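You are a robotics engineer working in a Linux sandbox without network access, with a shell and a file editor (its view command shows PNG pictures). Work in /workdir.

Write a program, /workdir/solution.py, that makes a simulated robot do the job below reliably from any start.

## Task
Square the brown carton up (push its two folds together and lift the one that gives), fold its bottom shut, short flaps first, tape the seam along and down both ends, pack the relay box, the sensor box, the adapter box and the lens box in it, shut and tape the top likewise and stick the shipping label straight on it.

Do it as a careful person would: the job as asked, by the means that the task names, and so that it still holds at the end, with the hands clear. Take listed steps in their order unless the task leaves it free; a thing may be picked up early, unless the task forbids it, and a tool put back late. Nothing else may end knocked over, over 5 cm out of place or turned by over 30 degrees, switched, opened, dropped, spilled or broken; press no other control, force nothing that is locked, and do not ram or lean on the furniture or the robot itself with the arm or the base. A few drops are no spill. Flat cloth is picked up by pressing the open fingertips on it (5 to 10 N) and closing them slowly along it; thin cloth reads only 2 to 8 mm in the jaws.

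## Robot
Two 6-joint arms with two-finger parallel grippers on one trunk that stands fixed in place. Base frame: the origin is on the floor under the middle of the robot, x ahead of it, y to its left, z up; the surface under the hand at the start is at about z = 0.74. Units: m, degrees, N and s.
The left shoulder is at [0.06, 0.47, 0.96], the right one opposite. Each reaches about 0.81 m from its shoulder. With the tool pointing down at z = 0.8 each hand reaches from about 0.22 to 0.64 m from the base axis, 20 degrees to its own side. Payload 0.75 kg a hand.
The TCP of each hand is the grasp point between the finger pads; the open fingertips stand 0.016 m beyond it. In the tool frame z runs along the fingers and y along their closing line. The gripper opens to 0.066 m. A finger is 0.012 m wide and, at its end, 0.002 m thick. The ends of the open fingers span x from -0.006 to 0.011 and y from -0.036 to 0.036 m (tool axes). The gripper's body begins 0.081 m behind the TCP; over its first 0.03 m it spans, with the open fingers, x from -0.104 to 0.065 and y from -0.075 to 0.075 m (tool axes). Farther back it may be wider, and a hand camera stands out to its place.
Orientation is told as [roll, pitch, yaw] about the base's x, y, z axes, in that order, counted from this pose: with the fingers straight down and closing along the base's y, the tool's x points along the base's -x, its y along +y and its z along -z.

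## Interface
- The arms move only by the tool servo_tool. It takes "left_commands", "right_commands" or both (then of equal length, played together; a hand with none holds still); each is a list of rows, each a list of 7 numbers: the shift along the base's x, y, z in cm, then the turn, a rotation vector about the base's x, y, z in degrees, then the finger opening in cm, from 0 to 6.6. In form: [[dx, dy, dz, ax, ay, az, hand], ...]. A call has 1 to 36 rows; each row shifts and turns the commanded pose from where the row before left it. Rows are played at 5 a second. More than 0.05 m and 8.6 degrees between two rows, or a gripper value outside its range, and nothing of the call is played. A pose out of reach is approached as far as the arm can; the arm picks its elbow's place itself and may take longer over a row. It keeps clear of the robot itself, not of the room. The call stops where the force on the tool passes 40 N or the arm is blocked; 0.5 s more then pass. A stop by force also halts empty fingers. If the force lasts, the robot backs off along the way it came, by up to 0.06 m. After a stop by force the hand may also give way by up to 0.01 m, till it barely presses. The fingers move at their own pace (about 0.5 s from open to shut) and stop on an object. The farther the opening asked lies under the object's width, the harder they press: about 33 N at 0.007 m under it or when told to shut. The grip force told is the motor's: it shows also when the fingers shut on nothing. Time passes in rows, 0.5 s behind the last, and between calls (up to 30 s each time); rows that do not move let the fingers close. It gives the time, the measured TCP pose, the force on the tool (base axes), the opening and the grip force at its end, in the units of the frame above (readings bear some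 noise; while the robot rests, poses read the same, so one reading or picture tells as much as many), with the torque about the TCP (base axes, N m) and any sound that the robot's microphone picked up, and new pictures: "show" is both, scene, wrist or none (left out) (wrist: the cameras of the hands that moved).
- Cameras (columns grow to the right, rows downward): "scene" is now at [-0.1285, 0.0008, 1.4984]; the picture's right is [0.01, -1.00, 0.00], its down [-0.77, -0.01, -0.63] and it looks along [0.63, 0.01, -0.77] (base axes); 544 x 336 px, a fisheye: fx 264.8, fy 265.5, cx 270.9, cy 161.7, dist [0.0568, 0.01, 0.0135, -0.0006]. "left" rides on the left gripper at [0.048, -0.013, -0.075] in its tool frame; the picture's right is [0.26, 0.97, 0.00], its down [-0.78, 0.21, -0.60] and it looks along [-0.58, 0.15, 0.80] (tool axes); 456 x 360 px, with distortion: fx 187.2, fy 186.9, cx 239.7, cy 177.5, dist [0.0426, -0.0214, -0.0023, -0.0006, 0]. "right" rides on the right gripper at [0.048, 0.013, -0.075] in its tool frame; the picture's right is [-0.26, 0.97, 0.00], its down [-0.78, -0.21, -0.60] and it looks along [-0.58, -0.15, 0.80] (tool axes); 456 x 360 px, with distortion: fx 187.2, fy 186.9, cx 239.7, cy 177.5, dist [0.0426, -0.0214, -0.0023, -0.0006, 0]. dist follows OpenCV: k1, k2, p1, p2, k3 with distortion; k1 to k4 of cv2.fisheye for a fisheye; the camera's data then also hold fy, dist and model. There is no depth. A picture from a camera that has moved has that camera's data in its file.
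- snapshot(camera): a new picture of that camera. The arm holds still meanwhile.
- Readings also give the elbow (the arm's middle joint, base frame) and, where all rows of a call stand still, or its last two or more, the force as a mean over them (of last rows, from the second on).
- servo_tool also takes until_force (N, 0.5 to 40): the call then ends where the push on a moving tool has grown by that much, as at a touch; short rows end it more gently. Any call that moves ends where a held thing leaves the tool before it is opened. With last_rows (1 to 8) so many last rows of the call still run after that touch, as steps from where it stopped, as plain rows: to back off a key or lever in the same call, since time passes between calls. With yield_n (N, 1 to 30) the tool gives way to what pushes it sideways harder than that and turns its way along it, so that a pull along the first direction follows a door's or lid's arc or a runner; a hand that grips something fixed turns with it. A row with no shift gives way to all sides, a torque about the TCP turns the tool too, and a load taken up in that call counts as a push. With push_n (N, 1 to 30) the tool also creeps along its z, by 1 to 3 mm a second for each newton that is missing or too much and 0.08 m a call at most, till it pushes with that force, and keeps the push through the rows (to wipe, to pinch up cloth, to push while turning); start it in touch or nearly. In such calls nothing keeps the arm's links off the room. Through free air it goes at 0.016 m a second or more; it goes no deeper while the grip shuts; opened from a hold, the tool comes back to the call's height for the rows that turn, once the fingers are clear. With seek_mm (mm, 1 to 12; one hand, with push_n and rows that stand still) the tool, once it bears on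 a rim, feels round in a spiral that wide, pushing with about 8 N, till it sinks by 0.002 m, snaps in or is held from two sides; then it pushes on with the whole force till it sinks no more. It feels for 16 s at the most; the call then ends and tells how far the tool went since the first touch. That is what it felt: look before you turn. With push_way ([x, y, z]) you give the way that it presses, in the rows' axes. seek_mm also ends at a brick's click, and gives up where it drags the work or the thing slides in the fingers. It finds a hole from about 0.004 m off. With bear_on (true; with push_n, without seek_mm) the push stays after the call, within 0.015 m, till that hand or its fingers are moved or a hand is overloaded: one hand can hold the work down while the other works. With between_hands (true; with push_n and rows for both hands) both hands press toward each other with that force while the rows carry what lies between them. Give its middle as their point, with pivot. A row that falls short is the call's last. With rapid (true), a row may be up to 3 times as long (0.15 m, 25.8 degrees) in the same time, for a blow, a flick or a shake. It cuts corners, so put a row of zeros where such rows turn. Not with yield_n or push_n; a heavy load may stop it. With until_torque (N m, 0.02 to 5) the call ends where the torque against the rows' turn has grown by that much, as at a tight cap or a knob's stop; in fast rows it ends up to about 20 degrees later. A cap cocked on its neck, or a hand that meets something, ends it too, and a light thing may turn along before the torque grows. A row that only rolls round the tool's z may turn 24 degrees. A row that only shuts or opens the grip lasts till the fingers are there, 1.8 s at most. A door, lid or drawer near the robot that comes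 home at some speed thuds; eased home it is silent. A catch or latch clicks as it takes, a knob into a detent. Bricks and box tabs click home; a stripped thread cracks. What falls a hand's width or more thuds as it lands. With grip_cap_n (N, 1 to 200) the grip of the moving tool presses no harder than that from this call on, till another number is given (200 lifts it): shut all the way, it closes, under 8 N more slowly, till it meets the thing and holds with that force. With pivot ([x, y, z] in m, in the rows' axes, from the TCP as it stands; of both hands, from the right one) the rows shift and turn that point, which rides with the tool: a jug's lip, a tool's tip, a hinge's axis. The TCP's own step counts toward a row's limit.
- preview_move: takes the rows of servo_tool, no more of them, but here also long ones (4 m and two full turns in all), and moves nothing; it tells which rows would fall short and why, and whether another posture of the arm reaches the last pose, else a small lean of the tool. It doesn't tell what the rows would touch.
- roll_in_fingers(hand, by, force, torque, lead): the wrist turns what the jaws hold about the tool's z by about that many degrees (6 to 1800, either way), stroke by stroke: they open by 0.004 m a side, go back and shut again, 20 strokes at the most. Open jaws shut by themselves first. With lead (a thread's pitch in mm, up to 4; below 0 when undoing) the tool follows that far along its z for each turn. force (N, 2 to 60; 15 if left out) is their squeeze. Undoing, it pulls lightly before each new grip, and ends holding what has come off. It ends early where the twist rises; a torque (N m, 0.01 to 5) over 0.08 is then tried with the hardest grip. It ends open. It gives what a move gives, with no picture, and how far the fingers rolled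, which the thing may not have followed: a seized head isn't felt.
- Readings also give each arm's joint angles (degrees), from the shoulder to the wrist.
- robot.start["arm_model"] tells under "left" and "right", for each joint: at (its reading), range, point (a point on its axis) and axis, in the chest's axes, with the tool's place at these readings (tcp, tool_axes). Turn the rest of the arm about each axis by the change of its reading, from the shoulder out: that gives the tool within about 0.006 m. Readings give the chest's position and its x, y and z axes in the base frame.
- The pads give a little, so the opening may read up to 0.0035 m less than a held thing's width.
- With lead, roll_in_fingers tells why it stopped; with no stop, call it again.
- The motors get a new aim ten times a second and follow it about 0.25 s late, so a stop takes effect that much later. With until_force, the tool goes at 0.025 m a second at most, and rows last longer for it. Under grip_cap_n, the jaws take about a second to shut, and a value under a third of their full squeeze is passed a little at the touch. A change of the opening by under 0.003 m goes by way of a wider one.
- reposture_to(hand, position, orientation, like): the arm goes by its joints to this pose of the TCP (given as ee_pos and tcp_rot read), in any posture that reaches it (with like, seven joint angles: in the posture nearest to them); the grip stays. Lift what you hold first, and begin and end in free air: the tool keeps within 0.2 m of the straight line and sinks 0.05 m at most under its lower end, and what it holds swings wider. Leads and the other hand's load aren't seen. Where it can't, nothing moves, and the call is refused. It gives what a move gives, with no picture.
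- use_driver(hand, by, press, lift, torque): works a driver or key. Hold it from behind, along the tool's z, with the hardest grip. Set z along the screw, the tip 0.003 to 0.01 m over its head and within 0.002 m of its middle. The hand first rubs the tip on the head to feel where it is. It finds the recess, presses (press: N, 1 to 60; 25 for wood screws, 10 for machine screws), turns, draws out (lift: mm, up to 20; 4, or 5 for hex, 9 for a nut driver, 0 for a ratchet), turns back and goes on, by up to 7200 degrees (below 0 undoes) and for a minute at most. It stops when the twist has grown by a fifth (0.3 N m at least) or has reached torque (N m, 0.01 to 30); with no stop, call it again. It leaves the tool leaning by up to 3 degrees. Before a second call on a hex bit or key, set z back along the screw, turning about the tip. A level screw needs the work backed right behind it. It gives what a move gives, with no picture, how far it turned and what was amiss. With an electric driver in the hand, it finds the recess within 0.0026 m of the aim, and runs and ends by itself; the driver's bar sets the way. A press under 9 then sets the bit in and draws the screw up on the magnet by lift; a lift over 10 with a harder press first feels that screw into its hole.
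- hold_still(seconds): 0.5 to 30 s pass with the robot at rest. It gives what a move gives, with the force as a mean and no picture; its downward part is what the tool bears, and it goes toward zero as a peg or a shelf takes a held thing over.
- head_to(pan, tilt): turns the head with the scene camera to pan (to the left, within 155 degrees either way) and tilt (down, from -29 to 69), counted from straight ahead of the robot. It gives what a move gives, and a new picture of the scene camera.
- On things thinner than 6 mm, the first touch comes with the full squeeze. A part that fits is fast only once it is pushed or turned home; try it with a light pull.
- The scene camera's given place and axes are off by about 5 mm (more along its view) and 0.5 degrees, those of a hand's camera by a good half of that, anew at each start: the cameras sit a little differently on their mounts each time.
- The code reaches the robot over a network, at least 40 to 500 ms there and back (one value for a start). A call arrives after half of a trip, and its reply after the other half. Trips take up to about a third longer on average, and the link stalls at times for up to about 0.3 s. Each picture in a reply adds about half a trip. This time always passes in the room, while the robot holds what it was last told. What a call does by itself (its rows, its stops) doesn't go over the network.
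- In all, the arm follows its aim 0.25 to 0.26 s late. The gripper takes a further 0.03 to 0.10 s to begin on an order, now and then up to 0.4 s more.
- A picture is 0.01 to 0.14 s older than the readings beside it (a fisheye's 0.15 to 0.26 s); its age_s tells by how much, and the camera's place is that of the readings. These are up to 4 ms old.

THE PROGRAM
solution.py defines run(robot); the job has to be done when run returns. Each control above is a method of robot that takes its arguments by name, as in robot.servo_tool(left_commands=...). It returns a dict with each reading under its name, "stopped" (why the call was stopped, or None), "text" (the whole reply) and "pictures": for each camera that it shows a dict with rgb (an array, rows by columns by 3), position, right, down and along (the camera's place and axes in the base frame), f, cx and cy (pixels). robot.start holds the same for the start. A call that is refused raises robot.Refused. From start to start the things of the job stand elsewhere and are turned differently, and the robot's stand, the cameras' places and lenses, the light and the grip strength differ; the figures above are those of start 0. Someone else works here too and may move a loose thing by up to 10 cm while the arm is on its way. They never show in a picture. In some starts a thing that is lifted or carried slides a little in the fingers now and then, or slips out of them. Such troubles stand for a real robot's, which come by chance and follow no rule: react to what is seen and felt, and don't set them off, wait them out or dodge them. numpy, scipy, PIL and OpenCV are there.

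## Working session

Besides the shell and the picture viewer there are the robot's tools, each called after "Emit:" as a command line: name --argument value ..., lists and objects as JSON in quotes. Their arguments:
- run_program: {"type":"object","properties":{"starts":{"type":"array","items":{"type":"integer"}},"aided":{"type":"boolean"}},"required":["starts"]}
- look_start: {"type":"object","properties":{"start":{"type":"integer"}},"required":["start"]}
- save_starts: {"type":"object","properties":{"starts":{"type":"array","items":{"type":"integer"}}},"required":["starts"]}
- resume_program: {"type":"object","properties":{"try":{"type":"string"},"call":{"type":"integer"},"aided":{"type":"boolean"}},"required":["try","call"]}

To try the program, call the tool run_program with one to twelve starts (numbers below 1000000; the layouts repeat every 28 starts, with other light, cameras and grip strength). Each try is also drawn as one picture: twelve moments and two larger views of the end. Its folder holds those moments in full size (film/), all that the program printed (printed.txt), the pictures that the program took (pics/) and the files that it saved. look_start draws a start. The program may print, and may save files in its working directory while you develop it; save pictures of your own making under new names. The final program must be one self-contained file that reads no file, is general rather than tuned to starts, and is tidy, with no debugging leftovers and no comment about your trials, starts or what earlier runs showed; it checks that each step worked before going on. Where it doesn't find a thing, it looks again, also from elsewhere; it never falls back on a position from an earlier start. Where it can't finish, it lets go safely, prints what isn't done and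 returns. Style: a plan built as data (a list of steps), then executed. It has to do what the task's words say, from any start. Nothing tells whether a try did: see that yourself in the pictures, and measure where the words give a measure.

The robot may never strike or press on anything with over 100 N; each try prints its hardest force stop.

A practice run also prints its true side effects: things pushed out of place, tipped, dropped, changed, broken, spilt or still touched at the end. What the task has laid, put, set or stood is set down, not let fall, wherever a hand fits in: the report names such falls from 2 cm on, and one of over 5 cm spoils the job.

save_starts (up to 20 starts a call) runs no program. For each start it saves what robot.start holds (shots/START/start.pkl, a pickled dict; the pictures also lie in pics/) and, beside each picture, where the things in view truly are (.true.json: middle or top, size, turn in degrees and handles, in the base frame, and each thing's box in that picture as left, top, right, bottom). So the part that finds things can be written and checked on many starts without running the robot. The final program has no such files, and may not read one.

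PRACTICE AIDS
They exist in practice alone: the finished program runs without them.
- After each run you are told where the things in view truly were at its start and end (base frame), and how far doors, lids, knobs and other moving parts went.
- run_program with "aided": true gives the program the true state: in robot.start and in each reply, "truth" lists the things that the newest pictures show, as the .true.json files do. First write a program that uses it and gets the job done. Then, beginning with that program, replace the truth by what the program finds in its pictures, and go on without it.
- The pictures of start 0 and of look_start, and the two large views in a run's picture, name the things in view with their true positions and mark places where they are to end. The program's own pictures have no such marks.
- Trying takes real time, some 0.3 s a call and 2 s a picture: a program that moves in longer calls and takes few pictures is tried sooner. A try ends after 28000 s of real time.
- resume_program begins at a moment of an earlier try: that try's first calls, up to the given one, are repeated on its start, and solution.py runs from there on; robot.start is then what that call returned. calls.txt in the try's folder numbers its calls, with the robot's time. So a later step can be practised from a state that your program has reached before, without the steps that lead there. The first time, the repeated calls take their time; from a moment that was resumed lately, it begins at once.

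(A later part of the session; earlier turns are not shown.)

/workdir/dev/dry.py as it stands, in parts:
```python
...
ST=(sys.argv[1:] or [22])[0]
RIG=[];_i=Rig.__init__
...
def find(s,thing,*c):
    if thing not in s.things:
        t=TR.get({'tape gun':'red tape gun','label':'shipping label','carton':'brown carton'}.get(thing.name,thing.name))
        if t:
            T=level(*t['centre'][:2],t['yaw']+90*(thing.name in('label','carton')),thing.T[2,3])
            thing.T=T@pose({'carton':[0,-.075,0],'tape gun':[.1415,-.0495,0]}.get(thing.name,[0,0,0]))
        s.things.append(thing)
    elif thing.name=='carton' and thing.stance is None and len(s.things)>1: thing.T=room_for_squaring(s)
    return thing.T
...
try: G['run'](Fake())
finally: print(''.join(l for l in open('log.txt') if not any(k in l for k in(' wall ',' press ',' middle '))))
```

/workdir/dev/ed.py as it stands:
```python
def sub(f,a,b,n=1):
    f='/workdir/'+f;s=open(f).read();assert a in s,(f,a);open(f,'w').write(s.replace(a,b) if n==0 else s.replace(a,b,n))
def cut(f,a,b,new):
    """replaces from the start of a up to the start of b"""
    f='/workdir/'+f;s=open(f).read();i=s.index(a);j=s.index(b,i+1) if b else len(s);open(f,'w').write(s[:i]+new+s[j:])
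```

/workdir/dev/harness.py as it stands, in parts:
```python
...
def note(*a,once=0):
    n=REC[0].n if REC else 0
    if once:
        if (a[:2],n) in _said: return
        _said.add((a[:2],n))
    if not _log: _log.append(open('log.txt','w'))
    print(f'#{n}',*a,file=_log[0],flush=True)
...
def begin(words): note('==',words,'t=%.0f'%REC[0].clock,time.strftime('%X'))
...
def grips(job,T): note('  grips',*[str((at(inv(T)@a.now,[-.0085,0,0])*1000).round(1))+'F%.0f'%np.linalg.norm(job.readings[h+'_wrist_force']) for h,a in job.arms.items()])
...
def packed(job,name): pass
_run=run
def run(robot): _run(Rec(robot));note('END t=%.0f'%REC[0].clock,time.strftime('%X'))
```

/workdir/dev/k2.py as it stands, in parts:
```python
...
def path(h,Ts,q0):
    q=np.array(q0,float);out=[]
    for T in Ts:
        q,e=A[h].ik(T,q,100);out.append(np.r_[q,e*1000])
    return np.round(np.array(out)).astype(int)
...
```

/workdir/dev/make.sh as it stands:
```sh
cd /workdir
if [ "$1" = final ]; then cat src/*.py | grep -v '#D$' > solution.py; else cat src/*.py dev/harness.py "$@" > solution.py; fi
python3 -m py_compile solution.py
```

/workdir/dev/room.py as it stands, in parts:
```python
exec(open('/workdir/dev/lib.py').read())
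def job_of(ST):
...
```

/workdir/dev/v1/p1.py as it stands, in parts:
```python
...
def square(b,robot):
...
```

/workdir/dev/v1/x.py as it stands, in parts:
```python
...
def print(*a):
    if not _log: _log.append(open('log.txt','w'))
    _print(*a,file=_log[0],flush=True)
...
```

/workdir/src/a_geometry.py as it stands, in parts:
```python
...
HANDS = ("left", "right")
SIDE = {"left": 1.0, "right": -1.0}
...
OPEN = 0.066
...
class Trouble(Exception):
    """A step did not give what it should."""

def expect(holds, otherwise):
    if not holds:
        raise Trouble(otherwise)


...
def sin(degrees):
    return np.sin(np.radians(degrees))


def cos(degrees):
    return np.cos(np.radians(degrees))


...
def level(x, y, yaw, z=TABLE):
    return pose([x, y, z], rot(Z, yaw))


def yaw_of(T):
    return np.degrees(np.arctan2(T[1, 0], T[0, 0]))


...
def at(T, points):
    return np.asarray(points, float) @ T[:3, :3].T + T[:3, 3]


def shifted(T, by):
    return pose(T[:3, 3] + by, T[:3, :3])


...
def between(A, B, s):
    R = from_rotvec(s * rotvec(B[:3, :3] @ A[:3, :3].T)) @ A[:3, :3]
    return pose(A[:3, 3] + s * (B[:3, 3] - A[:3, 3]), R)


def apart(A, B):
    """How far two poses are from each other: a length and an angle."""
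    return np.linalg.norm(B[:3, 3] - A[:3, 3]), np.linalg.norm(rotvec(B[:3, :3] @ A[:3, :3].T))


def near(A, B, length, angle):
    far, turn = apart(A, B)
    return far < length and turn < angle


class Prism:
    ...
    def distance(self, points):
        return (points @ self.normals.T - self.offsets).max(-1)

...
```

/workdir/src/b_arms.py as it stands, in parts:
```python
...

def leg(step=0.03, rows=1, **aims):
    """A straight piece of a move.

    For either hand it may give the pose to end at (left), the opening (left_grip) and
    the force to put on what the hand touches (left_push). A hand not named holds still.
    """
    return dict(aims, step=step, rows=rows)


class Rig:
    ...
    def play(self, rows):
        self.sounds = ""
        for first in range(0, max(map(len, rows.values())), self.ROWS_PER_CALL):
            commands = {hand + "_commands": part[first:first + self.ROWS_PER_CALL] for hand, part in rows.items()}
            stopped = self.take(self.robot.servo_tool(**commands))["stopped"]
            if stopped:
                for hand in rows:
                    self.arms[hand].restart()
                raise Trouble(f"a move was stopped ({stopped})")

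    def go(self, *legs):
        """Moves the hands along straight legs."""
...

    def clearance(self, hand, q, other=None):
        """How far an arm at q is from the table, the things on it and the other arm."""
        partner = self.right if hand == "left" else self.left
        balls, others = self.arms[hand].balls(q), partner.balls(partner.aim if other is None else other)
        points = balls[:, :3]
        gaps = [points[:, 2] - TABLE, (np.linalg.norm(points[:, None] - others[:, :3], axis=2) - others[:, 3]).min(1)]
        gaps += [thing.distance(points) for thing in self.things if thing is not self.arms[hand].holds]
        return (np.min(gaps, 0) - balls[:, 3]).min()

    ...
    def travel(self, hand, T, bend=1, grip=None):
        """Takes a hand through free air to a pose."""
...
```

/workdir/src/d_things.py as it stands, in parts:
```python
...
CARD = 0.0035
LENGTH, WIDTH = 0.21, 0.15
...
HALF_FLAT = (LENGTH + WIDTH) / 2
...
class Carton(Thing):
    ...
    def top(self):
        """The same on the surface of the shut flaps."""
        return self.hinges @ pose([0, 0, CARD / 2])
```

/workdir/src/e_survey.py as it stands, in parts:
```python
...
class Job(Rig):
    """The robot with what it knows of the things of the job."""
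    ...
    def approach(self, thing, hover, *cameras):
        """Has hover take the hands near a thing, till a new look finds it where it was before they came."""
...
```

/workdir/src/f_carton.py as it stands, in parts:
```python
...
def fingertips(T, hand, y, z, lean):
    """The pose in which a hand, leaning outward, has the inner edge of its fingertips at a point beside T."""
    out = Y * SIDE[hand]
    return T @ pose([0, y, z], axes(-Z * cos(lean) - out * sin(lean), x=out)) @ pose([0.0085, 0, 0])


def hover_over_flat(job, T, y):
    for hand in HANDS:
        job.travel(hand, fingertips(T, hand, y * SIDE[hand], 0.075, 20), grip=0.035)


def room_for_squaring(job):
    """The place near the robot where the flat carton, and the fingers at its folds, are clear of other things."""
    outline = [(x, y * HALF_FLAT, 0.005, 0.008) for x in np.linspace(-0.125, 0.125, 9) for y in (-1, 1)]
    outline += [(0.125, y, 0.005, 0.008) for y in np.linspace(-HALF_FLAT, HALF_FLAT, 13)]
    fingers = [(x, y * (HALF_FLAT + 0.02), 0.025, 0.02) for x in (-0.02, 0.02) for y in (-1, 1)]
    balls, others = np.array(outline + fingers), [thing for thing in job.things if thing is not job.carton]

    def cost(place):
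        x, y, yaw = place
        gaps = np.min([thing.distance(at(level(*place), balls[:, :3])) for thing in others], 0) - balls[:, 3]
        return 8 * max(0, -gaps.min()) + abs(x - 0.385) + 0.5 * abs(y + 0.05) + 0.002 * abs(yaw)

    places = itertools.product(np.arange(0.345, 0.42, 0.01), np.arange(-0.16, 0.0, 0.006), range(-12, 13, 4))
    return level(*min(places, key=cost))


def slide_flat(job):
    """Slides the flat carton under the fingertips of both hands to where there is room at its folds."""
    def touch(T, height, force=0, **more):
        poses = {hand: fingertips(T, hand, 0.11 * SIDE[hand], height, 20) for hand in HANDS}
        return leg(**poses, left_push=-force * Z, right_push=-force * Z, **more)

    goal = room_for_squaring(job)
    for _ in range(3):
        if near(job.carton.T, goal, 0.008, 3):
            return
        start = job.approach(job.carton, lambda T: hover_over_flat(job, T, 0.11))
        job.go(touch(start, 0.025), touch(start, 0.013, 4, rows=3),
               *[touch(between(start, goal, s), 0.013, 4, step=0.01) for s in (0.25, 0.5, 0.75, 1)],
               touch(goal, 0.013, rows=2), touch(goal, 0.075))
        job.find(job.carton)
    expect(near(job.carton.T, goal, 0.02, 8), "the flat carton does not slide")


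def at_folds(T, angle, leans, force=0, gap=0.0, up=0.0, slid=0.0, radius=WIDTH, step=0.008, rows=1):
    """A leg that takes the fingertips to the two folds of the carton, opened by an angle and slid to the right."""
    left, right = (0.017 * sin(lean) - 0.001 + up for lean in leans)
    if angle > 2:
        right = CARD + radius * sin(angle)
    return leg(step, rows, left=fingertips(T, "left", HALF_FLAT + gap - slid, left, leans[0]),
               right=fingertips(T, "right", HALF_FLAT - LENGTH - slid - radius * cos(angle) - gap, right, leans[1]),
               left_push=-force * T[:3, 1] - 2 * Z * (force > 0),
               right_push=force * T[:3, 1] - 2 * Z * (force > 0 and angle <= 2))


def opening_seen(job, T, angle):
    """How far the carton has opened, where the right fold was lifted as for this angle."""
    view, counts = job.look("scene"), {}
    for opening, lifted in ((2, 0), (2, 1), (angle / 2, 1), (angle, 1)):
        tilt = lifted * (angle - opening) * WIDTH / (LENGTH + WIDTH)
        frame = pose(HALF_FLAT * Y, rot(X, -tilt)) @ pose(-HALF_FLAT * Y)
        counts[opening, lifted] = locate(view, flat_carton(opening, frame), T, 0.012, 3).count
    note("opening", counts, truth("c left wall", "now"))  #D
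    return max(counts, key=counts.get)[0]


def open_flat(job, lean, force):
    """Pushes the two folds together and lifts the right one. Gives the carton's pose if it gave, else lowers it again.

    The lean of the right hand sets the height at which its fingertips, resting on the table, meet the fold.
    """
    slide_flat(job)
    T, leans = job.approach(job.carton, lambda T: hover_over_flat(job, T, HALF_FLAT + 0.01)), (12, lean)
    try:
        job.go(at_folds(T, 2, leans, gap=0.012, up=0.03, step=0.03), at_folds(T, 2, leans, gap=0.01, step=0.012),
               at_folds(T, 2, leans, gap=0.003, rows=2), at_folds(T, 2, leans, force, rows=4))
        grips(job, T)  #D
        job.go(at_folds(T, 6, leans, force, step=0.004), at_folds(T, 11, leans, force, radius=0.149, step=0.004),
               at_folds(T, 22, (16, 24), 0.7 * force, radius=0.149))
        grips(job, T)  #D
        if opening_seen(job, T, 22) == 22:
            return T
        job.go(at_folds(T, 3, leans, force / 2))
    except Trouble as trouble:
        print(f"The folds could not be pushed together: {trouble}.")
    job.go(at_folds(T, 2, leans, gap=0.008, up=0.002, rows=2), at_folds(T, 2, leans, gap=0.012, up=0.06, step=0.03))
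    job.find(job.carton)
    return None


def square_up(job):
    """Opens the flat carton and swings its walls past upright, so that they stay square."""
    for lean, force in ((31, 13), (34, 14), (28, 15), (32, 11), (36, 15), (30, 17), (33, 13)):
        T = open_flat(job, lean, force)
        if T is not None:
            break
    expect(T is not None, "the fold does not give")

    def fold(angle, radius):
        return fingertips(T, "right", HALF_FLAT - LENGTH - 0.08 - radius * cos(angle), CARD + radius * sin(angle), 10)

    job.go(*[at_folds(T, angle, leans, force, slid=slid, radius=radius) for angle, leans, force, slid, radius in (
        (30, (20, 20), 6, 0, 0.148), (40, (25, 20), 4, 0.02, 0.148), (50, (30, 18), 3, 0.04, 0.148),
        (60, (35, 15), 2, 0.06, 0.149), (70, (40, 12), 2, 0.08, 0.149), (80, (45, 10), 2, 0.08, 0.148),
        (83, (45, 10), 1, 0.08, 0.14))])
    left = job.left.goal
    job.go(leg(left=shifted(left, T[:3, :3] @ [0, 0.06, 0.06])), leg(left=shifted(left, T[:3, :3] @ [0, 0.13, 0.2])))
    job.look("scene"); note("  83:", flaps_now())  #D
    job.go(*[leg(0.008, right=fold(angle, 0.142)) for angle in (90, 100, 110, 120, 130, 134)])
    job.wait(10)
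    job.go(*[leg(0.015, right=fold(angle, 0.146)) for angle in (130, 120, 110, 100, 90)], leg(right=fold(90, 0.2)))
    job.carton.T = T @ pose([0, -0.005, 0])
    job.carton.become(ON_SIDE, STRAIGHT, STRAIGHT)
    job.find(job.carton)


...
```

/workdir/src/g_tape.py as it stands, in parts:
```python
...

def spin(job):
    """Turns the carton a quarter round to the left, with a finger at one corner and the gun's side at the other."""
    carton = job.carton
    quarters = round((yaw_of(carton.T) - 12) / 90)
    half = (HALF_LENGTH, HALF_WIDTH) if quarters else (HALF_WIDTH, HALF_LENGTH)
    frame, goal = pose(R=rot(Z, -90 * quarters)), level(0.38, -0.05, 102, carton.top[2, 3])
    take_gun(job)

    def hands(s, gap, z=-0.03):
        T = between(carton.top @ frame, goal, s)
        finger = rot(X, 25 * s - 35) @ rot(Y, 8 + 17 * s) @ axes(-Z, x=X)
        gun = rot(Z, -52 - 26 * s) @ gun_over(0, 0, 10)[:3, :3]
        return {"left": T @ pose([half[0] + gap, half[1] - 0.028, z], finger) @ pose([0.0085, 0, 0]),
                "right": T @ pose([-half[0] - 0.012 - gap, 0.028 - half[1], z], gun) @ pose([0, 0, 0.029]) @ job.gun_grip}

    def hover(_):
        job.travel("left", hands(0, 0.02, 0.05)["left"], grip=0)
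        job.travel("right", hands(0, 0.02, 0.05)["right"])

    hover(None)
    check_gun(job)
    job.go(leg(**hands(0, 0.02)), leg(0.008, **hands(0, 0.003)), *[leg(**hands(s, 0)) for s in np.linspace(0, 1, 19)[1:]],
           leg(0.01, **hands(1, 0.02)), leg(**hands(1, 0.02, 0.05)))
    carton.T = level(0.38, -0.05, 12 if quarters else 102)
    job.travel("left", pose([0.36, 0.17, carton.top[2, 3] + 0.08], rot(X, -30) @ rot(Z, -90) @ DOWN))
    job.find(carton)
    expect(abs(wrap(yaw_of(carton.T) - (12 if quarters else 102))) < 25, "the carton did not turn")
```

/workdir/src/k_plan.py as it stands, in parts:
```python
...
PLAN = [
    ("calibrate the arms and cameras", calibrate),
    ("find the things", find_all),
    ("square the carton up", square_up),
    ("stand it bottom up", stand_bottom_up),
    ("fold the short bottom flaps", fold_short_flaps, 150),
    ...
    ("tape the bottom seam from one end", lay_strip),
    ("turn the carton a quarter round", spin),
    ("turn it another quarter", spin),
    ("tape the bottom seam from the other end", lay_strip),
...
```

```bash
cd /workdir; cat > /tmp/e.py <<'EOF'
import sys; sys.path.insert(0,'/workdir/dev')
from ed import *
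cut('src/f_carton.py','def hover_over_flat','def at_folds(','''def hover_over_flat(job, T, y):
    for hand in HANDS:
        job.travel(hand, fingertips(T, hand, y * SIDE[hand], 0.08, 20), grip=0.028)


def squaring_cost(job, places):
    """How ill each place suits the flat carton: it should be near, with room for itself and the fingers at its folds."""
    points = [(x, y * HALF_FLAT, 0.005) for x in np.linspace(-0.125, 0.125, 13) for y in (-1, 1)]
    points += [(x, y, 0.005) for y in np.linspace(-HALF_FLAT, HALF_FLAT, 13) for x in (-0.126, 0.126)]
    for hand, lean in (("left", 14), ("right", 32)):
        T = fingertips(np.eye(4), hand, SIDE[hand] * (HALF_FLAT + 0.006), 0.017 * sin(lean), lean)
        points += list(at(T, finger_corners(0.028)))
    spots = np.array([at(T, points) for T in places])
    gaps = np.min([thing.distance(spots) for thing in job.things if thing is not job.carton], 0).min(1)
    x, y, yaw = np.array([(*T[:2, 3], yaw_of(T)) for T in places]).T
    return 10 * np.maximum(0, 0.008 - gaps) + 0.7 * abs(x - 0.385) + 0.5 * abs(y + 0.05) + 0.002 * abs(yaw)


def slide_flat(job):
    """Slides the flat carton under the fingertips of both hands to where there is room at its folds."""
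    def touch(T, up, force=0, **more):
        return leg(left=fingertips(T, "left", 0.1, 0.014 + up, 20), right=fingertips(T, "right", -0.1, 0.016 + up, 20),
                   left_push=-force * Z, right_push=-force * Z, **more)

    places = [level(*place) for place in itertools.product(np.arange(0.345, 0.42, 0.01), np.arange(-0.16, 0, 0.004),
                                                           range(-12, 13, 4))]
    costs = squaring_cost(job, places)
    goal = aim = places[np.argmin(costs)]
    for turn in range(3):
        if squaring_cost(job, [job.carton.T])[0] < costs.min() + 0.025:
            return
        start = job.approach(job.carton, lambda T: hover_over_flat(job, T, 0.1))
        job.go(touch(start, 0.012), touch(start, 0, 3, rows=3),
               *[touch(between(start, aim, s), 0, 3, step=0.01) for s in (0.25, 0.5, 0.75, 1)],
               touch(aim, 0, rows=2), touch(aim, 0.06))
        short = goal[:3, 3] - job.find(job.carton)[:3, 3]
        aim = shifted(goal, np.clip(short, -0.004, 0.004))
    expect(near(job.carton.T, goal, 0.02, 8), "the flat carton does not slide")


''')
sub('src/f_carton.py','for turn in range(3):\n        if squaring','for _ in range(3):\n        if squaring')
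cut('src/f_carton.py','def at_folds(','def opening_seen','''def at_folds(T, angle, leans, force=0, gap=0.0, up=0.0, slid=0.0, radius=WIDTH, step=0.008, rows=1):
    """A leg that takes the fingertips to the two folds of the carton, opened by an angle and slid to the right.

    While the carton is flat they rest on the table, so the lean of a hand sets the height at which it meets its fold.
    """
    left, right = (0.017 * sin(lean) - 0.001 + up for lean in leans)
    if angle > 2:
        right = CARD + radius * sin(angle)
    if leans[1] < 25:
        right = max(right, 0.0095)
    down = 2 * Z * (force > 0)
    return leg(step, rows, left=fingertips(T, "left", HALF_FLAT + gap - slid, left, leans[0]),
               right=fingertips(T, "right", HALF_FLAT - LENGTH - slid - radius * cos(angle) - gap, right, leans[1]),
               left_push=-force * T[:3, 1] - down * (angle < 25),
               right_push=force * T[:3, 1] - down * (angle <= 2 and leans[1] >= 25))


''')
cut('src/f_carton.py','def open_flat(','    left = job.left.goal\n','''def open_flat(job, lean, force):
    """Pushes the two folds together and lifts the right one. Gives the carton's pose if it gave, else lowers it again."""
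    slide_flat(job)
    T, leans = job.approach(job.carton, lambda T: hover_over_flat(job, T, HALF_FLAT)), (12, lean)
    try:
        job.go(at_folds(T, 2, leans, gap=0.006, up=0.03, step=0.03), at_folds(T, 2, leans, gap=0.006, step=0.01),
               at_folds(T, 2, leans, gap=0.003, rows=2), at_folds(T, 2, leans, force, rows=4))
        grips(job, T)  #D
        job.go(at_folds(T, 6, leans, force, step=0.004), at_folds(T, 11, leans, force, radius=0.149, step=0.004),
               at_folds(T, 22, (12, min(lean, 24)), force - 2, radius=0.149))
        grips(job, T)  #D
        if opening_seen(job, T, 22) > 10:
            return T
        job.go(at_folds(T, 3, leans, force / 2))
    except Trouble as trouble:
        print(f"The folds could not be pushed together: {trouble}.")
    job.go(at_folds(T, 2, leans, gap=0.005, up=0.002, rows=2), at_folds(T, 2, leans, gap=0.005, up=0.07, step=0.03))
    job.find(job.carton)
    return None


def square_up(job):
    """Opens the flat carton and swings its walls past upright, so that they stay square."""
    for lean, force in ((31, 14), (15, 14), (29, 15), (34, 13), (18, 12), (32, 11), (12, 16)):
        T = open_flat(job, lean, force)
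        if T is not None:
            break
    expect(T is not None, "the fold does not give")

    def fold(angle, radius):
        return fingertips(T, "right", HALF_FLAT - LENGTH - 0.08 - radius * cos(angle), CARD + radius * sin(angle), 10)

    for angle, leans, force, slid, radius in (
            (31, (14, 20), 8, 0, 0.148), (40, (18, 20), 5, 0.01, 0.148), (50, (24, 18), 3, 0.03, 0.148),
            (60, (30, 15), 2, 0.055, 0.149), (70, (37, 12), 2, 0.08, 0.149), (80, (44, 10), 2, 0.08, 0.148),
            (83, (45, 10), 1, 0.08, 0.14)):
        job.insist(at_folds(T, angle, leans, force, up=0.003 * (slid > 0), slid=slid, radius=radius))
        grips(job, T)  #D
''')
sub('src/f_carton.py','''    job.go(*[leg(0.008, right=fold(angle, 0.142)) for angle in (90, 100, 110, 120, 130, 134)])
''','''    for angles in ((90, 100, 110), (120, 130, 134)):
        job.insist(*[leg(0.008, right=fold(angle, 0.142)) for angle in angles])
''')
sub('src/b_arms.py','''    def clearance(self''','''    def insist(self, *legs):
        """The same, but where friction stops the move, it is taken up again from there."""
        for _ in range(2):
            try:
                return self.go(*legs)
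            except Stopped:
                hand = next(hand for hand in HANDS if hand in legs[0])
                nearest = np.argmin([apart(self.arms[hand].now, part[hand])[0] for part in legs])
                legs = legs[nearest:]
        return self.go(*legs)

    def clearance(self''')
sub('src/b_arms.py','raise Trouble(f"a move was stopped ({stopped})")','raise Stopped(f"a move was stopped ({stopped.split(\' (the\')[0]})")')
sub('src/a_geometry.py','''def expect(''','''class Stopped(Trouble):
    """The robot broke a move off."""


def expect(''')
sub('src/b_arms.py','''def leg(step''','''def finger_corners(grip):
    """Points on the bulging side of the two wedge-shaped fingers."""
    return np.array([(0.008 + 0.35 * back, side * (grip / 2 + outer * (0.002 + 0.36 * back)), -back)
                     for back in np.arange(0, 0.09, 0.012) for side in (-1, 1) for outer in (0, 1)])


def leg(step''')
sub('src/g_tape.py','''level(0.38, -0.05, 102, carton.top[2, 3])''','''level(*place, 102, carton.top[2, 3])''')
sub('src/g_tape.py','def spin(job):','def spin(job, place):')
sub('src/g_tape.py','carton.T = level(0.38, -0.05, 12 if quarters else 102)','carton.T = level(*place, 12 if quarters else 102)')
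sub('src/k_plan.py','quarter round", spin)','quarter round", spin, (0.36, -0.01))',0)
sub('src/k_plan.py','another quarter", spin)','another quarter", spin, (0.375, -0.05))',0)
sub('dev/dry.py',"thing.T=room_for_squaring(s)","""pl=[level(x,y,0) for x in(.36,.385) for y in np.arange(-.16,0,.004)];thing.T=pl[np.argmin(squaring_cost(s,pl))]
    elif thing.name=='carton' and NOISE: thing.T=thing.T@level(*RNG.uniform(-1,1,3)*[.012,.012,5]*NOISE,0)""")
sub('dev/dry.py',"RIG=[];","NOISE=float((sys.argv[2:] or [0])[0]);RNG=np.random.default_rng(int(ST));RIG=[];")
sub('dev/dry.py',"(' wall ',' press ',' middle ')","(' wall ',' press ',' middle ','grips')")
EOF
python3 /tmp/e.py; sh dev/make.sh; for s in 0 1 4 5 6 9; do echo "-- $s"; python3 dev/dry.py $s 1 2>&1 | awk '/==/{h=$0;next} /IK|EXPECT|Error|TROUBLE|resync|route.* -0\.0[0-9]* \[/{print substr(h,1,40) " | " $0}' | cut -c1-170; done
```

```text
-- 0
-- 1
#156 == tape the top seam from one end t | #166 IK left 0.0 [ 61. -10. 149. -26.   3.  21.]
-- 4
-- 5
#155 == tape the top seam from one end t | #160 IK right 0.0 [  8. -32. 155.  79.  21. -36.]
#155 == tape the top seam from one end t | #163 IK right 0.0 [ 30. -26. 148.  56.   4.  -0.]
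-- 6
#108 == pack the relay box t=363 16:20:2 | #112 IK left 0.0135 [ 58.  69.  19.  16.  90. 150.]
#108 == pack the relay box t=363 16:20:2 | #113 IK left 0.0116 [ 58.  69.  23.  16.  85. 149.]
#130 == pack the lens box t=439 16:20:23 | #134 IK left 0.0024 [ 55.  69.   8.   7. 111. -30.]
#130 == pack the lens box t=439 16:20:23 | #135 IK left 0.1009 [ 55.  69.   7.   7. 111. -29.]
-- 9
#142 == fold the long top flaps t=480 16 | #143 IK travel right 0.0063 [ 58.  63.   3.   0. 114.  58.]
#142 == fold the long top flaps t=480 16 | #144 IK right 0.0022 [ 58.  61.   8.   0. 110.  58.]
#142 == fold the long top flaps t=480 16 | #146 IK right 0.1018 [ 58.  69.   3.   0. 125.  58.]
#142 == fold the long top flaps t=480 16 | #148 IK right 0.2248 [ 60.  69.   3.   3. 125. -33.]
#142 == fold the long top flaps t=480 16 | #151 IK right 0.2196 [ 54.  69.   3.  29. 125.  -1.]
#153 == tape the top seam from one end t | #161 IK right 0.0 [ 33. -16. 136.  38.  10.  11.]
```

```bash
cd /workdir; cat > /tmp/e.py <<'EOF'
import sys; sys.path.insert(0,'/workdir/dev')
from ed import *
cut('src/k_plan.py','def run(robot)',None,'''def back_off(job):
    """Draws the hands back from what they touch; only the one that holds the flaps shut stays."""
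    for hand, arm in job.arms.items():
        if arm.holds is not job.carton:
            if arm.holds is None and arm.gap > arm.grip + 0.002:
                job.insist(leg(rows=3, **{hand + "_grip": min(OPEN, arm.gap + 0.01)}))
            back = shifted(arm.now, 0.01 * Z - 0.025 * arm.now[:3, 2])
            job.insist(leg(0.015, **{hand: back}), leg(**{hand: shifted(back, 0.06 * Z)}))


def attempt(job, step, *arguments):
    """Carries a step out, three times at the most, and tells whether it worked."""
    for _ in range(3):
        try:
            step(job, *arguments)
            return True
        except Trouble as trouble:
            note("TROUBLE", trouble)  #D
            print(f"Trouble: {trouble}.")
        try:
            back_off(job)
        except Trouble:
            break
    return False


def run(robot):
    job = Job(robot)
    for number, (words, step, *arguments) in enumerate(PLAN):
        begin(words)  #D
        if not attempt(job, step, *arguments):
            print("Failed:", words); return  #D
            print("Not done: " + "; ".join(entry[0] for entry in PLAN[number:]) + ".")
            return
    print("The carton is packed, taped and labelled.")
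''')
sub('src/k_plan.py','''            print(f"Trouble: {trouble}.")
''','''            if 0:  #D
                print(f"Trouble: {trouble}.")
'''.replace('''            if 0:  #D
                print(f"Trouble: {trouble}.")
''','''            print(f"Trouble: {trouble}.")
'''))
sub('dev/harness.py','_run=run','''import builtins
def print(*a,**k):
    if 'file' in k: builtins.print(*a,**k)
    elif str(a[0]).startswith(('Failed','The carton is packed')): builtins.print(*a)
    else: note('  SAID',*a)
_run=run''')
# spin is done only if the carton is not yet turned
EOF
python3 /tmp/e.py; sh dev/make.sh; python3 dev/dry.py 22 | tail -3; cat > dev/l.sh <<'EOF'
# l.sh RUN START [from pattern]: log of a run
sed -n "/${3:-== square}/,\$p" /workdir/runs/$1_start$2/log.txt | grep -v ' route .* 0\.0[0-9]* \[' | sed 's/ (the readings are.*//; s/the force on the tool passed its limit/F/' | cut -c1-${W:-150}
EOF
cat > dev/s.sh <<'EOF'
# s.sh RUN: summary of all starts
for d in /workdir/runs/$1_*; do echo "--- $d"; awk '/ == /{h=$0;next} /TROUBLE|MOVED|SAID|look again|IK|resync|END|stopped|thud|out of reach|slip/{if(h)print h;h="";print}' $d/log.txt | sed 's/ (the readings are.*//; s/the force on the tool passed its limit/F/' | cut -c1-150; done
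EOF
```

```text
The carton is packed, taped and labelled./workdir/solution.py:338: UserWarning: Gimbal lock detected. Setting third angle to zero since it is not possible to uniquely determine all angles.
  stopped = self.take(self.robot.servo_tool(**commands))["stopped"]
```

Emit:
run_program --starts '[22,1,4,6,9,13]' --aided true

```text
start 22: the program ran to its end; ended at 284 s after 121 calls; force stops 0; side effects: none; picture: runs/045_start22/film.png
truly, at the start (base frame, m): brown carton middle [0.41, 0.03, 0.742], turned -90.0 degrees; relay box middle [0.47, 0.22, 0.755], turned 3.0 degrees; brown carton inside top [0.365, 0.03, 0.818], turned -90.0 degrees; sensor box middle [0.335, 0.22, 0.756], turned -2.0 degrees; adapter box middle [0.605, 0.08, 0.757], turned -86.0 degrees; lens box middle [0.595, 0.21, 0.762], turned -5.0 degrees; shipping label middle [0.635, -0.115, 0.815], turned -90.0 degrees; brown carton back bottom flap middle [0.321, -0.12, 0.751], turned to 0.0 degrees (shut 90.0, open 0.0); brown carton back wall middle [0.41, -0.12, 0.751], turned to 178.0 degrees (shut 90.0, open 0.0); brown carton front bottom flap middle [0.321, 0.03, 0.742], turned to 0.0 degrees (shut 90.0, open 0.0); brown carton left bottom flap middle [0.325, 0.06, 0.748], turned to 0.0 degrees (shut 90.0, open 0.0); brown carton back top flap middle [0.499, -0.12, 0.751], turned to 0.0 degrees (shut 90.0, open 0.0); brown carton left wall middle [0.41, 0.06, 0.748], turned to 2.0 degrees (shut 90.0, open 0.0); brown carton front top flap middle [0.499, 0.03, 0.742], turned to 0.0 degrees (shut 90.0, open 0.0); brown carton left top flap middle [0.495, 0.06, 0.748], turned to 0.0 degrees (shut 90.0, open 0.0); red tape gun middle [0.459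, -0.313, 0.769], turned 5.0 degrees
truly, at the end (base frame, m): brown carton middle [0.316, -0.068, 0.866], turned -85.0 degrees; relay box middle [0.47, 0.22, 0.755], turned 3.0 degrees; brown carton inside top [0.392, -0.062, 0.911], turned -85.0 degrees; sensor box middle [0.335, 0.22, 0.756], turned -2.0 degrees; adapter box middle [0.605, 0.08, 0.757], turned -86.0 degrees; lens box middle [0.595, 0.21, 0.762], turned -5.0 degrees; shipping label middle [0.635, -0.115, 0.815], turned -90.0 degrees; brown carton front bottom flap middle [0.343, -0.066, 0.943], turned to 46.9 degrees (shut 90.0, open 0.0); brown carton right bottom flap middle [0.398, -0.131, 0.916], turned to 86.4 degrees (shut 90.0, open 0.0); brown carton back bottom flap middle [0.446, -0.059, 0.948], turned to 37.3 degrees (shut 90.0, open 0.0); brown carton right wall middle [0.401, -0.169, 0.866], turned to 89.3 degrees (shut 90.0, open 0.0); brown carton left bottom flap middle [0.386, 0.006, 0.915], turned to 87.3 degrees (shut 90.0, open 0.0); brown carton back wall middle [0.469, -0.057, 0.866], turned to 90.7 degrees (shut 90.0, open 0.0); brown carton left wall middle [0.384, 0.044, 0.866], turned to 89.3 degrees (shut 90.0, open 0.0); brown carton front top flap middle [0.316, -0.068, 0.778], turned to 0.8 degrees (shut 90.0, open 0.0); brown carton back top flap middle [0.468, -0.057, 0.778], turned to 0.9 degrees (shut 90.0, open 0.0)
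truly, parts that move: brown carton back bottom flap turns from 90 (shut) to 0 (open) degrees: 0 at the start, 0 to 67.2 on the way, 37.3 at the end; brown carton back wall turns from 90 (shut) to 0 (open) degrees: 178 at the start, 45 to 178 on the way, 90.7 at the end; brown carton front bottom flap turns from 90 (shut) to 0 (open) degrees: 0 at the start, 0 to 84.6 on the way, 46.9 at the end; brown carton left bottom flap turns from 90 (shut) to 0 (open) degrees: 0 at the start, 0 to 141.9 on the way, 87.3 at the end; brown carton back top flap turns from 90 (shut) to 0 (open) degrees: 0 at the start, 0 to 1.5 on the way, 0.9 at the end; brown carton left wall turns from 90 (shut) to 0 (open) degrees: 2 at the start, 2 to 135 on the way, 89.3 at the end; brown carton front top flap turns from 90 (shut) to 0 (open) degrees: 0 at the start, -0.1 to 2.1 on the way, 0.8 at the end; brown carton left top flap turns from 90 (shut) to 0 (open) degrees: 0 at the start, 0 to 0 on the way, -0 at the end
Failed: fold the long bottom flaps

start 1: the program ran to its end; ended at 716 s after 296 calls; force stops 0; side effects: ship carton back top is still touched; ship carton front top is still touched; ship gun is still touched; picture: runs/045_start1/film.png
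truly, at the start (base frame, m): brown carton middle [0.417, 0.009, 0.742], turned -88.0 degrees; relay box middle [0.459, 0.214, 0.755], turned 2.0 degrees; brown carton inside top [0.373, 0.007, 0.818], turned -88.0 degrees; sensor box middle [0.342, 0.193, 0.756], turned -12.0 degrees; adapter box middle [0.65, 0.117, 0.757], turned -81.0 degrees; lens box middle [0.608, 0.206, 0.762], turned -7.0 degrees; shipping label middle [0.631, -0.11, 0.815], turned -80.0 degrees; brown carton back bottom flap middle [0.333, -0.144, 0.751], turned to 0.0 degrees (shut 90.0, open 0.0); brown carton back wall middle [0.422, -0.141, 0.751], turned to 178.0 degrees (shut 90.0, open 0.0); brown carton front bottom flap middle [0.328, 0.006, 0.742], turned to 0.0 degrees (shut 90.0, open 0.0); brown carton left bottom flap middle [0.331, 0.036, 0.748], turned to 0.0 degrees (shut 90.0, open 0.0); brown carton left wall middle [0.416, 0.039, 0.748], turned to 2.0 degrees (shut 90.0, open 0.0); brown carton back top flap middle [0.511, -0.138, 0.751], turned to 0.0 degrees (shut 90.0, open 0.0); brown carton front top flap middle [0.506, 0.012, 0.742], turned to 0.0 degrees (shut 90.0, open 0.0); brown carton left top flap middle [0.501, 0.042, 0.748], turned to 0.0 degrees (shut 90.0, open 0.0); red tape gun middle [0.416, -0.311, 0.769], turned 4.0 degrees
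truly, at the end (base frame, m): brown carton middle [0.293, -0.03, 0.792], turned 98.0 degrees; lens box middle [0.336, 0.027, 0.77], turned -81.0 degrees; shipping label middle [0.631, -0.11, 0.815], turned -80.0 degrees; brown carton right top flap middle [0.358, 0.046, 0.839], turned to 90.0 degrees (shut 90.0, open 0.0); brown carton right wall middle [0.355, 0.084, 0.792], turned to 92.1 degrees (shut 90.0, open 0.0); red tape gun middle [0.421, -0.446, 1.022], turned 92.0 degrees; brown carton front top flap middle [0.331, -0.025, 0.843], turned to 90.3 degrees (shut 90.0, open 0.0); brown carton back top flap middle [0.408, -0.019, 0.843], turned to 90.3 degrees (shut 90.0, open 0.0); brown carton left top flap middle [0.381, -0.09, 0.839], turned to 90.0 degrees (shut 90.0, open 0.0); power adapter middle [0.586, -0.5, 0.756], turned -94.0 degrees; power adapter middle [0.59, -0.428, 0.756], turned -93.0 degrees; label feeder middle [0.657, -0.105, 0.777], turned -80.0 degrees; power adapter middle [0.68, -0.502, 0.756], turned -85.0 degrees; power adapter middle [0.684, -0.43, 0.756], turned -87.0 degrees; fuse cap middle [0.523, -0.735, 0.754], turned -90.0 degrees
truly, parts that move: brown carton back bottom flap turns from 90 (shut) to 0 (open) degrees: 0 at the start, -0.5 to 90.3 on the way, 90 at the end; brown carton back wall turns from 90 (shut) to 0 (open) degrees: 178 at the start, 45 to 178 on the way, 87.7 at the end; brown carton front bottom flap turns from 90 (shut) to 0 (open) degrees: 0 at the start, -0.9 to 90.3 on the way, 90 at the end; brown carton left bottom flap turns from 90 (shut) to 0 (open) degrees: 0 at the start, 0 to 140.9 on the way, 89.7 at the end; brown carton left wall turns from 90 (shut) to 0 (open) degrees: 2 at the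 start, 2 to 135 on the way, 92.3 at the end; brown carton back top flap turns from 90 (shut) to 0 (open) degrees: 0 at the start, -64.1 to 90.3 on the way, 90.3 at the end; brown carton front top flap turns from 90 (shut) to 0 (open) degrees: 0 at the start, -66.8 to 90.3 on the way, 90.3 at the end; brown carton left top flap turns from 90 (shut) to 0 (open) degrees: 0 at the start, 0 to 126.3 on the way, 90 at the end
Failed: tape the top seam from one end

start 4: the program ran to its end; ended at 312 s after 128 calls; force stops 0; side effects: none; picture: runs/045_start4/film.png
truly, at the start (base frame, m): brown carton middle [0.345, 0.023, 0.742], turned -81.0 degrees; relay box middle [0.482, 0.182, 0.755], turned 3.0 degrees; brown carton inside top [0.301, 0.016, 0.818], turned -81.0 degrees; sensor box middle [0.356, 0.232, 0.756], turned 0.0 degrees; adapter box middle [0.606, 0.094, 0.757], turned -72.0 degrees; lens box middle [0.643, 0.211, 0.762], turned 10.0 degrees; shipping label middle [0.659, -0.119, 0.815], turned -70.0 degrees; brown carton back wall middle [0.368, -0.125, 0.751], turned to 178.0 degrees (shut 90.0, open 0.0); brown carton back bottom flap middle [0.28, -0.139, 0.751], turned to 0.0 degrees (shut 90.0, open 0.0); brown carton left wall middle [0.341, 0.053, 0.748], turned to 2.0 degrees (shut 90.0, open 0.0); brown carton back top flap middle [0.456, -0.112, 0.751], turned to 0.0 degrees (shut 90.0, open 0.0); brown carton front bottom flap middle [0.257, 0.009, 0.742], turned to 0.0 degrees (shut 90.0, open 0.0); brown carton left bottom flap middle [0.257, 0.04, 0.748], turned to 0.0 degrees (shut 90.0, open 0.0); brown carton left top flap middle [0.425, 0.066, 0.748], turned to 0.0 degrees (shut 90.0, open 0.0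); brown carton front top flap middle [0.433, 0.036, 0.742], turned to 0.0 degrees (shut 90.0, open 0.0); red tape gun middle [0.451, -0.302, 0.769], turned 9.0 degrees
truly, at the end (base frame, m): brown carton middle [0.303, -0.064, 0.866], turned -86.0 degrees; relay box middle [0.482, 0.182, 0.755], turned 3.0 degrees; brown carton inside top [0.38, -0.059, 0.911], turned -86.0 degrees; sensor box middle [0.356, 0.232, 0.756], turned 0.0 degrees; adapter box middle [0.606, 0.094, 0.757], turned -72.0 degrees; lens box middle [0.643, 0.211, 0.762], turned 10.0 degrees; shipping label middle [0.659, -0.119, 0.815], turned -70.0 degrees; brown carton front bottom flap middle [0.331, -0.062, 0.943], turned to 46.7 degrees (shut 90.0, open 0.0); brown carton right bottom flap middle [0.385, -0.129, 0.915], turned to 87.0 degrees (shut 90.0, open 0.0); brown carton back bottom flap middle [0.433, -0.058, 0.947], turned to 37.5 degrees (shut 90.0, open 0.0); brown carton left bottom flap middle [0.374, 0.008, 0.915], turned to 87.6 degrees (shut 90.0, open 0.0); brown carton right wall middle [0.387, -0.167, 0.866], turned to 88.8 degrees (shut 90.0, open 0.0); brown carton back wall middle [0.457, -0.056, 0.866], turned to 91.2 degrees (shut 90.0, open 0.0); brown carton left wall middle [0.372, 0.047, 0.866], turned to 88.8 degrees (shut 90.0, open 0.0); brown carton front top flap middle [0.303, -0.064, 0.778], turned to 0.6 degrees (shut 90.0, open 0.0); brown carton back top flap middle [0.456, -0.056, 0.778], turned to 0.7 degrees (shut 90.0, open 0.0)
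truly, parts that move: brown carton back wall turns from 90 (shut) to 0 (open) degrees: 178 at the start, 45 to 178 on the way, 91.2 at the end; brown carton back bottom flap turns from 90 (shut) to 0 (open) degrees: 0 at the start, -0.4 to 66.7 on the way, 37.5 at the end; brown carton left wall turns from 90 (shut) to 0 (open) degrees: 2 at the start, 2 to 135 on the way, 88.8 at the end; brown carton back top flap turns from 90 (shut) to 0 (open) degrees: 0 at the start, 0 to 1.8 on the way, 0.7 at the end; brown carton front bottom flap turns from 90 (shut) to 0 (open) degrees: 0 at the start, 0 to 84.8 on the way, 46.7 at the end; brown carton left bottom flap turns from 90 (shut) to 0 (open) degrees: 0 at the start, 0 to 139.5 on the way, 87.6 at the end; brown carton left top flap turns from 90 (shut) to 0 (open) degrees: 0 at the start, 0 to 0 on the way, 0 at the end; brown carton front top flap turns from 90 (shut) to 0 (open) degrees: 0 at the start, 0 to 2.2 on the way, 0.6 at the end
Failed: fold the long bottom flaps

start 6: the program ran to its end; ended at 695 s after 296 calls; force stops 0; side effects: ship carton back top is still touched; ship carton front top is still touched; ship gun is still touched; picture: runs/045_start6/film.png
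truly, at the start (base frame, m): brown carton middle [0.405, 0.027, 0.742], turned -103.0 degrees; relay box middle [0.461, 0.19, 0.755], turned 6.0 degrees; brown carton inside top [0.362, 0.037, 0.818], turned -103.0 degrees; sensor box middle [0.334, 0.202, 0.756], turned -26.0 degrees; adapter box middle [0.654, 0.118, 0.757], turned -85.0 degrees; lens box middle [0.567, 0.222, 0.762], turned 6.0 degrees; shipping label middle [0.609, -0.105, 0.815], turned -76.0 degrees; brown carton back wall middle [0.371, -0.119, 0.751], turned to 178.0 degrees (shut 90.0, open 0.0); brown carton back bottom flap middle [0.285, -0.099, 0.751], turned to 0.0 degrees (shut 90.0, open 0.0); brown carton back top flap middle [0.458, -0.139, 0.751], turned to 0.0 degrees (shut 90.0, open 0.0); brown carton front bottom flap middle [0.318, 0.047, 0.742], turned to 0.0 degrees (shut 90.0, open 0.0); brown carton left wall middle [0.412, 0.056, 0.748], turned to 2.0 degrees (shut 90.0, open 0.0); brown carton left bottom flap middle [0.329, 0.075, 0.748], turned to 0.0 degrees (shut 90.0, open 0.0); brown carton front top flap middle [0.492, 0.007, 0.742], turned to 0.0 degrees (shut 90.0, open 0.0); brown carton left top flap middle [0.495, 0.037, 0.748], turned to 0.0 degrees (shut 90.0, open 0.0); red tape gun middle [0.475, -0.295, 0.769], turned 1.0 degrees
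truly, at the end (base frame, m): brown carton middle [0.298, -0.021, 0.792], turned 101.0 degrees; lens box middle [0.336, 0.041, 0.77], turned -79.0 degrees; shipping label middle [0.609, -0.105, 0.815], turned -76.0 degrees; brown carton right top flap middle [0.36, 0.058, 0.839], turned to 90.0 degrees (shut 90.0, open 0.0); brown carton right wall middle [0.354, 0.095, 0.792], turned to 92.2 degrees (shut 90.0, open 0.0); red tape gun middle [0.353, -0.136, 1.003], turned 74.0 degrees; brown carton front top flap middle [0.336, -0.014, 0.843], turned to 90.3 degrees (shut 90.0, open 0.0); brown carton back top flap middle [0.413, -0.005, 0.843], turned to 90.3 degrees (shut 90.0, open 0.0); brown carton back wall middle [0.45, 0.002, 0.792], turned to 87.8 degrees (shut 90.0, open 0.0); label feeder middle [0.635, -0.099, 0.777], turned -76.0 degrees
truly, parts that move: brown carton back wall turns from 90 (shut) to 0 (open) degrees: 178 at the start, 45 to 178 on the way, 87.8 at the end; brown carton back bottom flap turns from 90 (shut) to 0 (open) degrees: 0 at the start, -0.6 to 90.3 on the way, 90 at the end; brown carton back top flap turns from 90 (shut) to 0 (open) degrees: 0 at the start, -59.4 to 90.3 on the way, 90.3 at the end; brown carton front bottom flap turns from 90 (shut) to 0 (open) degrees: 0 at the start, -1.3 to 90.3 on the way, 90 at the end; brown carton left wall turns from 90 (shut) to 0 (open) degrees: 2 at the start, 2 to 135 on the way, 92.2 at the end; brown carton left bottom flap turns from 90 (shut) to 0 (open) degrees: 0 at the start, 0 to 138.7 on the way, 89.7 at the end; brown carton front top flap turns from 90 (shut) to 0 (open) degrees: 0 at the start, -61.4 to 90.3 on the way, 90.3 at the end; brown carton left top flap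 turns from 90 (shut) to 0 (open) degrees: 0 at the start, 0 to 118.4 on the way, 90 at the end
Failed: tape the top seam from one end

start 9: the program ran to its end; ended at 660 s after 269 calls; force stops 1, the hardest at 40 N; side effects: none; picture: runs/045_start9/film.png
truly, at the start (base frame, m): brown carton middle [0.377, 0.022, 0.742], turned -77.0 degrees; relay box middle [0.49, 0.222, 0.755], turned 8.0 degrees; brown carton inside top [0.333, 0.011, 0.818], turned -77.0 degrees; sensor box middle [0.309, 0.203, 0.756], turned 8.0 degrees; adapter box middle [0.557, 0.122, 0.757], turned -63.0 degrees; lens box middle [0.652, 0.203, 0.762], turned 20.0 degrees; shipping label middle [0.619, -0.11, 0.815], turned -69.0 degrees; brown carton back bottom flap middle [0.325, -0.145, 0.751], turned to 0.0 degrees (shut 90.0, open 0.0); brown carton back wall middle [0.412, -0.124, 0.751], turned to 178.0 degrees (shut 90.0, open 0.0); brown carton front bottom flap middle [0.29, 0.001, 0.742], turned to 0.0 degrees (shut 90.0, open 0.0); brown carton left bottom flap middle [0.287, 0.031, 0.748], turned to 0.0 degrees (shut 90.0, open 0.0); brown carton left wall middle [0.37, 0.051, 0.748], turned to 2.0 degrees (shut 90.0, open 0.0); brown carton back top flap middle [0.498, -0.103, 0.751], turned to 0.0 degrees (shut 90.0, open 0.0); brown carton left top flap middle [0.452, 0.071, 0.748], turned to 0.0 degrees (shut 90.0, open 0.0); brown carton front top flap middle [0.463, 0.043, 0.742], turned to 0.0 degrees (shut 90.0, open 0.0); red tape gun middle [0.501, -0.289, 0.769], turned 4.0 degrees
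truly, at the end (base frame, m): brown carton middle [0.288, -0.02, 0.792], turned 101.0 degrees; relay box middle [0.334, -0.057, 0.762], turned 101.0 degrees; brown carton inside top [0.363, -0.006, 0.748], turned 101.0 degrees; sensor box middle [0.404, -0.046, 0.763], turned 101.0 degrees; adapter box middle [0.39, 0.048, 0.764], turned 102.0 degrees; lens box middle [0.329, 0.042, 0.77], turned -78.0 degrees; shipping label middle [0.619, -0.11, 0.815], turned -69.0 degrees; brown carton back top flap middle [0.426, 0.0, 0.878], turned to 21.8 degrees (shut 90.0, open 0.0); brown carton front top flap middle [0.269, -0.024, 0.876], turned to -30.9 degrees (shut 90.0, open 0.0); brown carton left top flap middle [0.378, -0.076, 0.84], turned to 88.0 degrees (shut 90.0, open 0.0); brown carton right top flap middle [0.349, 0.059, 0.848], turned to 76.5 degrees (shut 90.0, open 0.0); brown carton back wall middle [0.44, 0.003, 0.792], turned to 87.6 degrees (shut 90.0, open 0.0); brown carton left wall middle [0.384, -0.114, 0.792], turned to 92.4 degrees (shut 90.0, open 0.0); brown carton right wall middle [0.344, 0.096, 0.792], turned to 92.4 degrees (shut 90.0, open 0.0); brown carton front bottom flap middle [0.325, -0.013, 0.742], turned to 90.0 degrees (shut 90.0, open 0.0); brown carton back bottom flap middle [0.402, -0.005, 0.742], turned to 90.0 degrees (shut 90.0, open 0.0)
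truly, parts that move: brown carton back bottom flap turns from 90 (shut) to 0 (open) degrees: 0 at the start, -0.2 to 90.3 on the way, 90 at the end; brown carton back wall turns from 90 (shut) to 0 (open) degrees: 178 at the start, 45 to 178 on the way, 87.6 at the end; brown carton front bottom flap turns from 90 (shut) to 0 (open) degrees: 0 at the start, 0 to 90.3 on the way, 90 at the end; brown carton left bottom flap turns from 90 (shut) to 0 (open) degrees: 0 at the start, 0 to 140.2 on the way, 89.9 at the end; brown carton left wall turns from 90 (shut) to 0 (open) degrees: 2 at the start, 2 to 135 on the way, 92.4 at the end; brown carton back top flap turns from 90 (shut) to 0 (open) degrees: 0 at the start, -64.4 to 64.1 on the way, 21.8 at the end; brown carton left top flap turns from 90 (shut) to 0 (open) degrees: 0 at the start, 0 to 126.5 on the way, 88 at the end; brown carton front top flap turns from 90 (shut) to 0 (open) degrees: 0 at the start, -65.8 to 2.7 on the way, -30.9 at the end
Failed: fold the long top flaps

start 13: the program ran to its end; ended at 688 s after 269 calls; force stops 1, the hardest at 40 N; side effects: none; picture: runs/045_start13/film.png
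truly, at the start (base frame, m): brown carton middle [0.393, -0.01, 0.742], turned -106.0 degrees; relay box middle [0.492, 0.216, 0.755], turned -7.0 degrees; brown carton inside top [0.35, 0.003, 0.818], turned -106.0 degrees; sensor box middle [0.348, 0.227, 0.756], turned 8.0 degrees; adapter box middle [0.62, 0.094, 0.757], turned -114.0 degrees; lens box middle [0.628, 0.215, 0.762], turned -10.0 degrees; shipping label middle [0.621, -0.07, 0.815], turned -104.0 degrees; brown carton back wall middle [0.351, -0.153, 0.751], turned to 178.0 degrees (shut 90.0, open 0.0); brown carton back bottom flap middle [0.266, -0.128, 0.751], turned to 0.0 degrees (shut 90.0, open 0.0); brown carton back top flap middle [0.436, -0.178, 0.751], turned to 0.0 degrees (shut 90.0, open 0.0); brown carton left bottom flap middle [0.32, 0.043, 0.748], turned to 0.0 degrees (shut 90.0, open 0.0); brown carton front bottom flap middle [0.308, 0.016, 0.742], turned to 0.0 degrees (shut 90.0, open 0.0); brown carton left wall middle [0.402, 0.019, 0.748], turned to 2.0 degrees (shut 90.0, open 0.0); brown carton front top flap middle [0.478, -0.035, 0.742], turned to 0.0 degrees (shut 90.0, open 0.0); brown carton left top flap middle [0.483, -0.005, 0.748], turned to 0.0 degrees (shut 90.0, open 0.0); red tape gun middle [0.468, -0.29, 0.769], turned 3.0 degrees
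truly, at the end (base frame, m): brown carton middle [0.285, -0.029, 0.792], turned 104.0 degrees; relay box middle [0.334, -0.064, 0.762], turned 104.0 degrees; brown carton inside top [0.359, -0.01, 0.748], turned 104.0 degrees; sensor box middle [0.401, -0.049, 0.763], turned 104.0 degrees; adapter box middle [0.376, 0.046, 0.764], turned 105.0 degrees; lens box middle [0.315, 0.03, 0.77], turned -75.0 degrees; shipping label middle [0.621, -0.07, 0.815], turned -104.0 degrees; brown carton back top flap middle [0.422, -0.001, 0.879], turned to 21.0 degrees (shut 90.0, open 0.0); brown carton front top flap middle [0.265, -0.033, 0.876], turned to -31.0 degrees (shut 90.0, open 0.0); brown carton right top flap middle [0.341, 0.054, 0.848], turned to 76.1 degrees (shut 90.0, open 0.0); brown carton left top flap middle [0.378, -0.079, 0.841], turned to 87.9 degrees (shut 90.0, open 0.0); brown carton back wall middle [0.435, 0.002, 0.792], turned to 87.7 degrees (shut 90.0, open 0.0); brown carton right wall middle [0.334, 0.091, 0.792], turned to 92.3 degrees (shut 90.0, open 0.0); brown carton left wall middle [0.386, -0.117, 0.792], turned to 92.3 degrees (shut 90.0, open 0.0); brown carton front bottom flap middle [0.322, -0.019, 0.742], turned to 90.0 degrees (shut 90.0, open 0.0); brown carton back bottom flap middle [0.398, -0.007, 0.742], turned to 90.0 degrees (shut 90.0, open 0.0)
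truly, parts that move: brown carton back wall turns from 90 (shut) to 0 (open) degrees: 178 at the start, 45 to 178 on the way, 87.7 at the end; brown carton back bottom flap turns from 90 (shut) to 0 (open) degrees: 0 at the start, 0 to 90.3 on the way, 90 at the end; brown carton back top flap turns from 90 (shut) to 0 (open) degrees: 0 at the start, -61.5 to 55.8 on the way, 21 at the end; brown carton left bottom flap turns from 90 (shut) to 0 (open) degrees: 0 at the start, 0 to 137.5 on the way, 89.7 at the end; brown carton front bottom flap turns from 90 (shut) to 0 (open) degrees: 0 at the start, 0 to 90.3 on the way, 90 at the end; brown carton left wall turns from 90 (shut) to 0 (open) degrees: 2 at the start, 2 to 135 on the way, 92.3 at the end; brown carton front top flap turns from 90 (shut) to 0 (open) degrees: 0 at the start, -65.5 to 1.5 on the way, -31 at the end; brown carton left top flap turns from 90 (shut) to 0 (open) degrees: 0 at the start, 0 to 127.8 on the way, 87.9 at the end
Failed: fold the long top flaps
```

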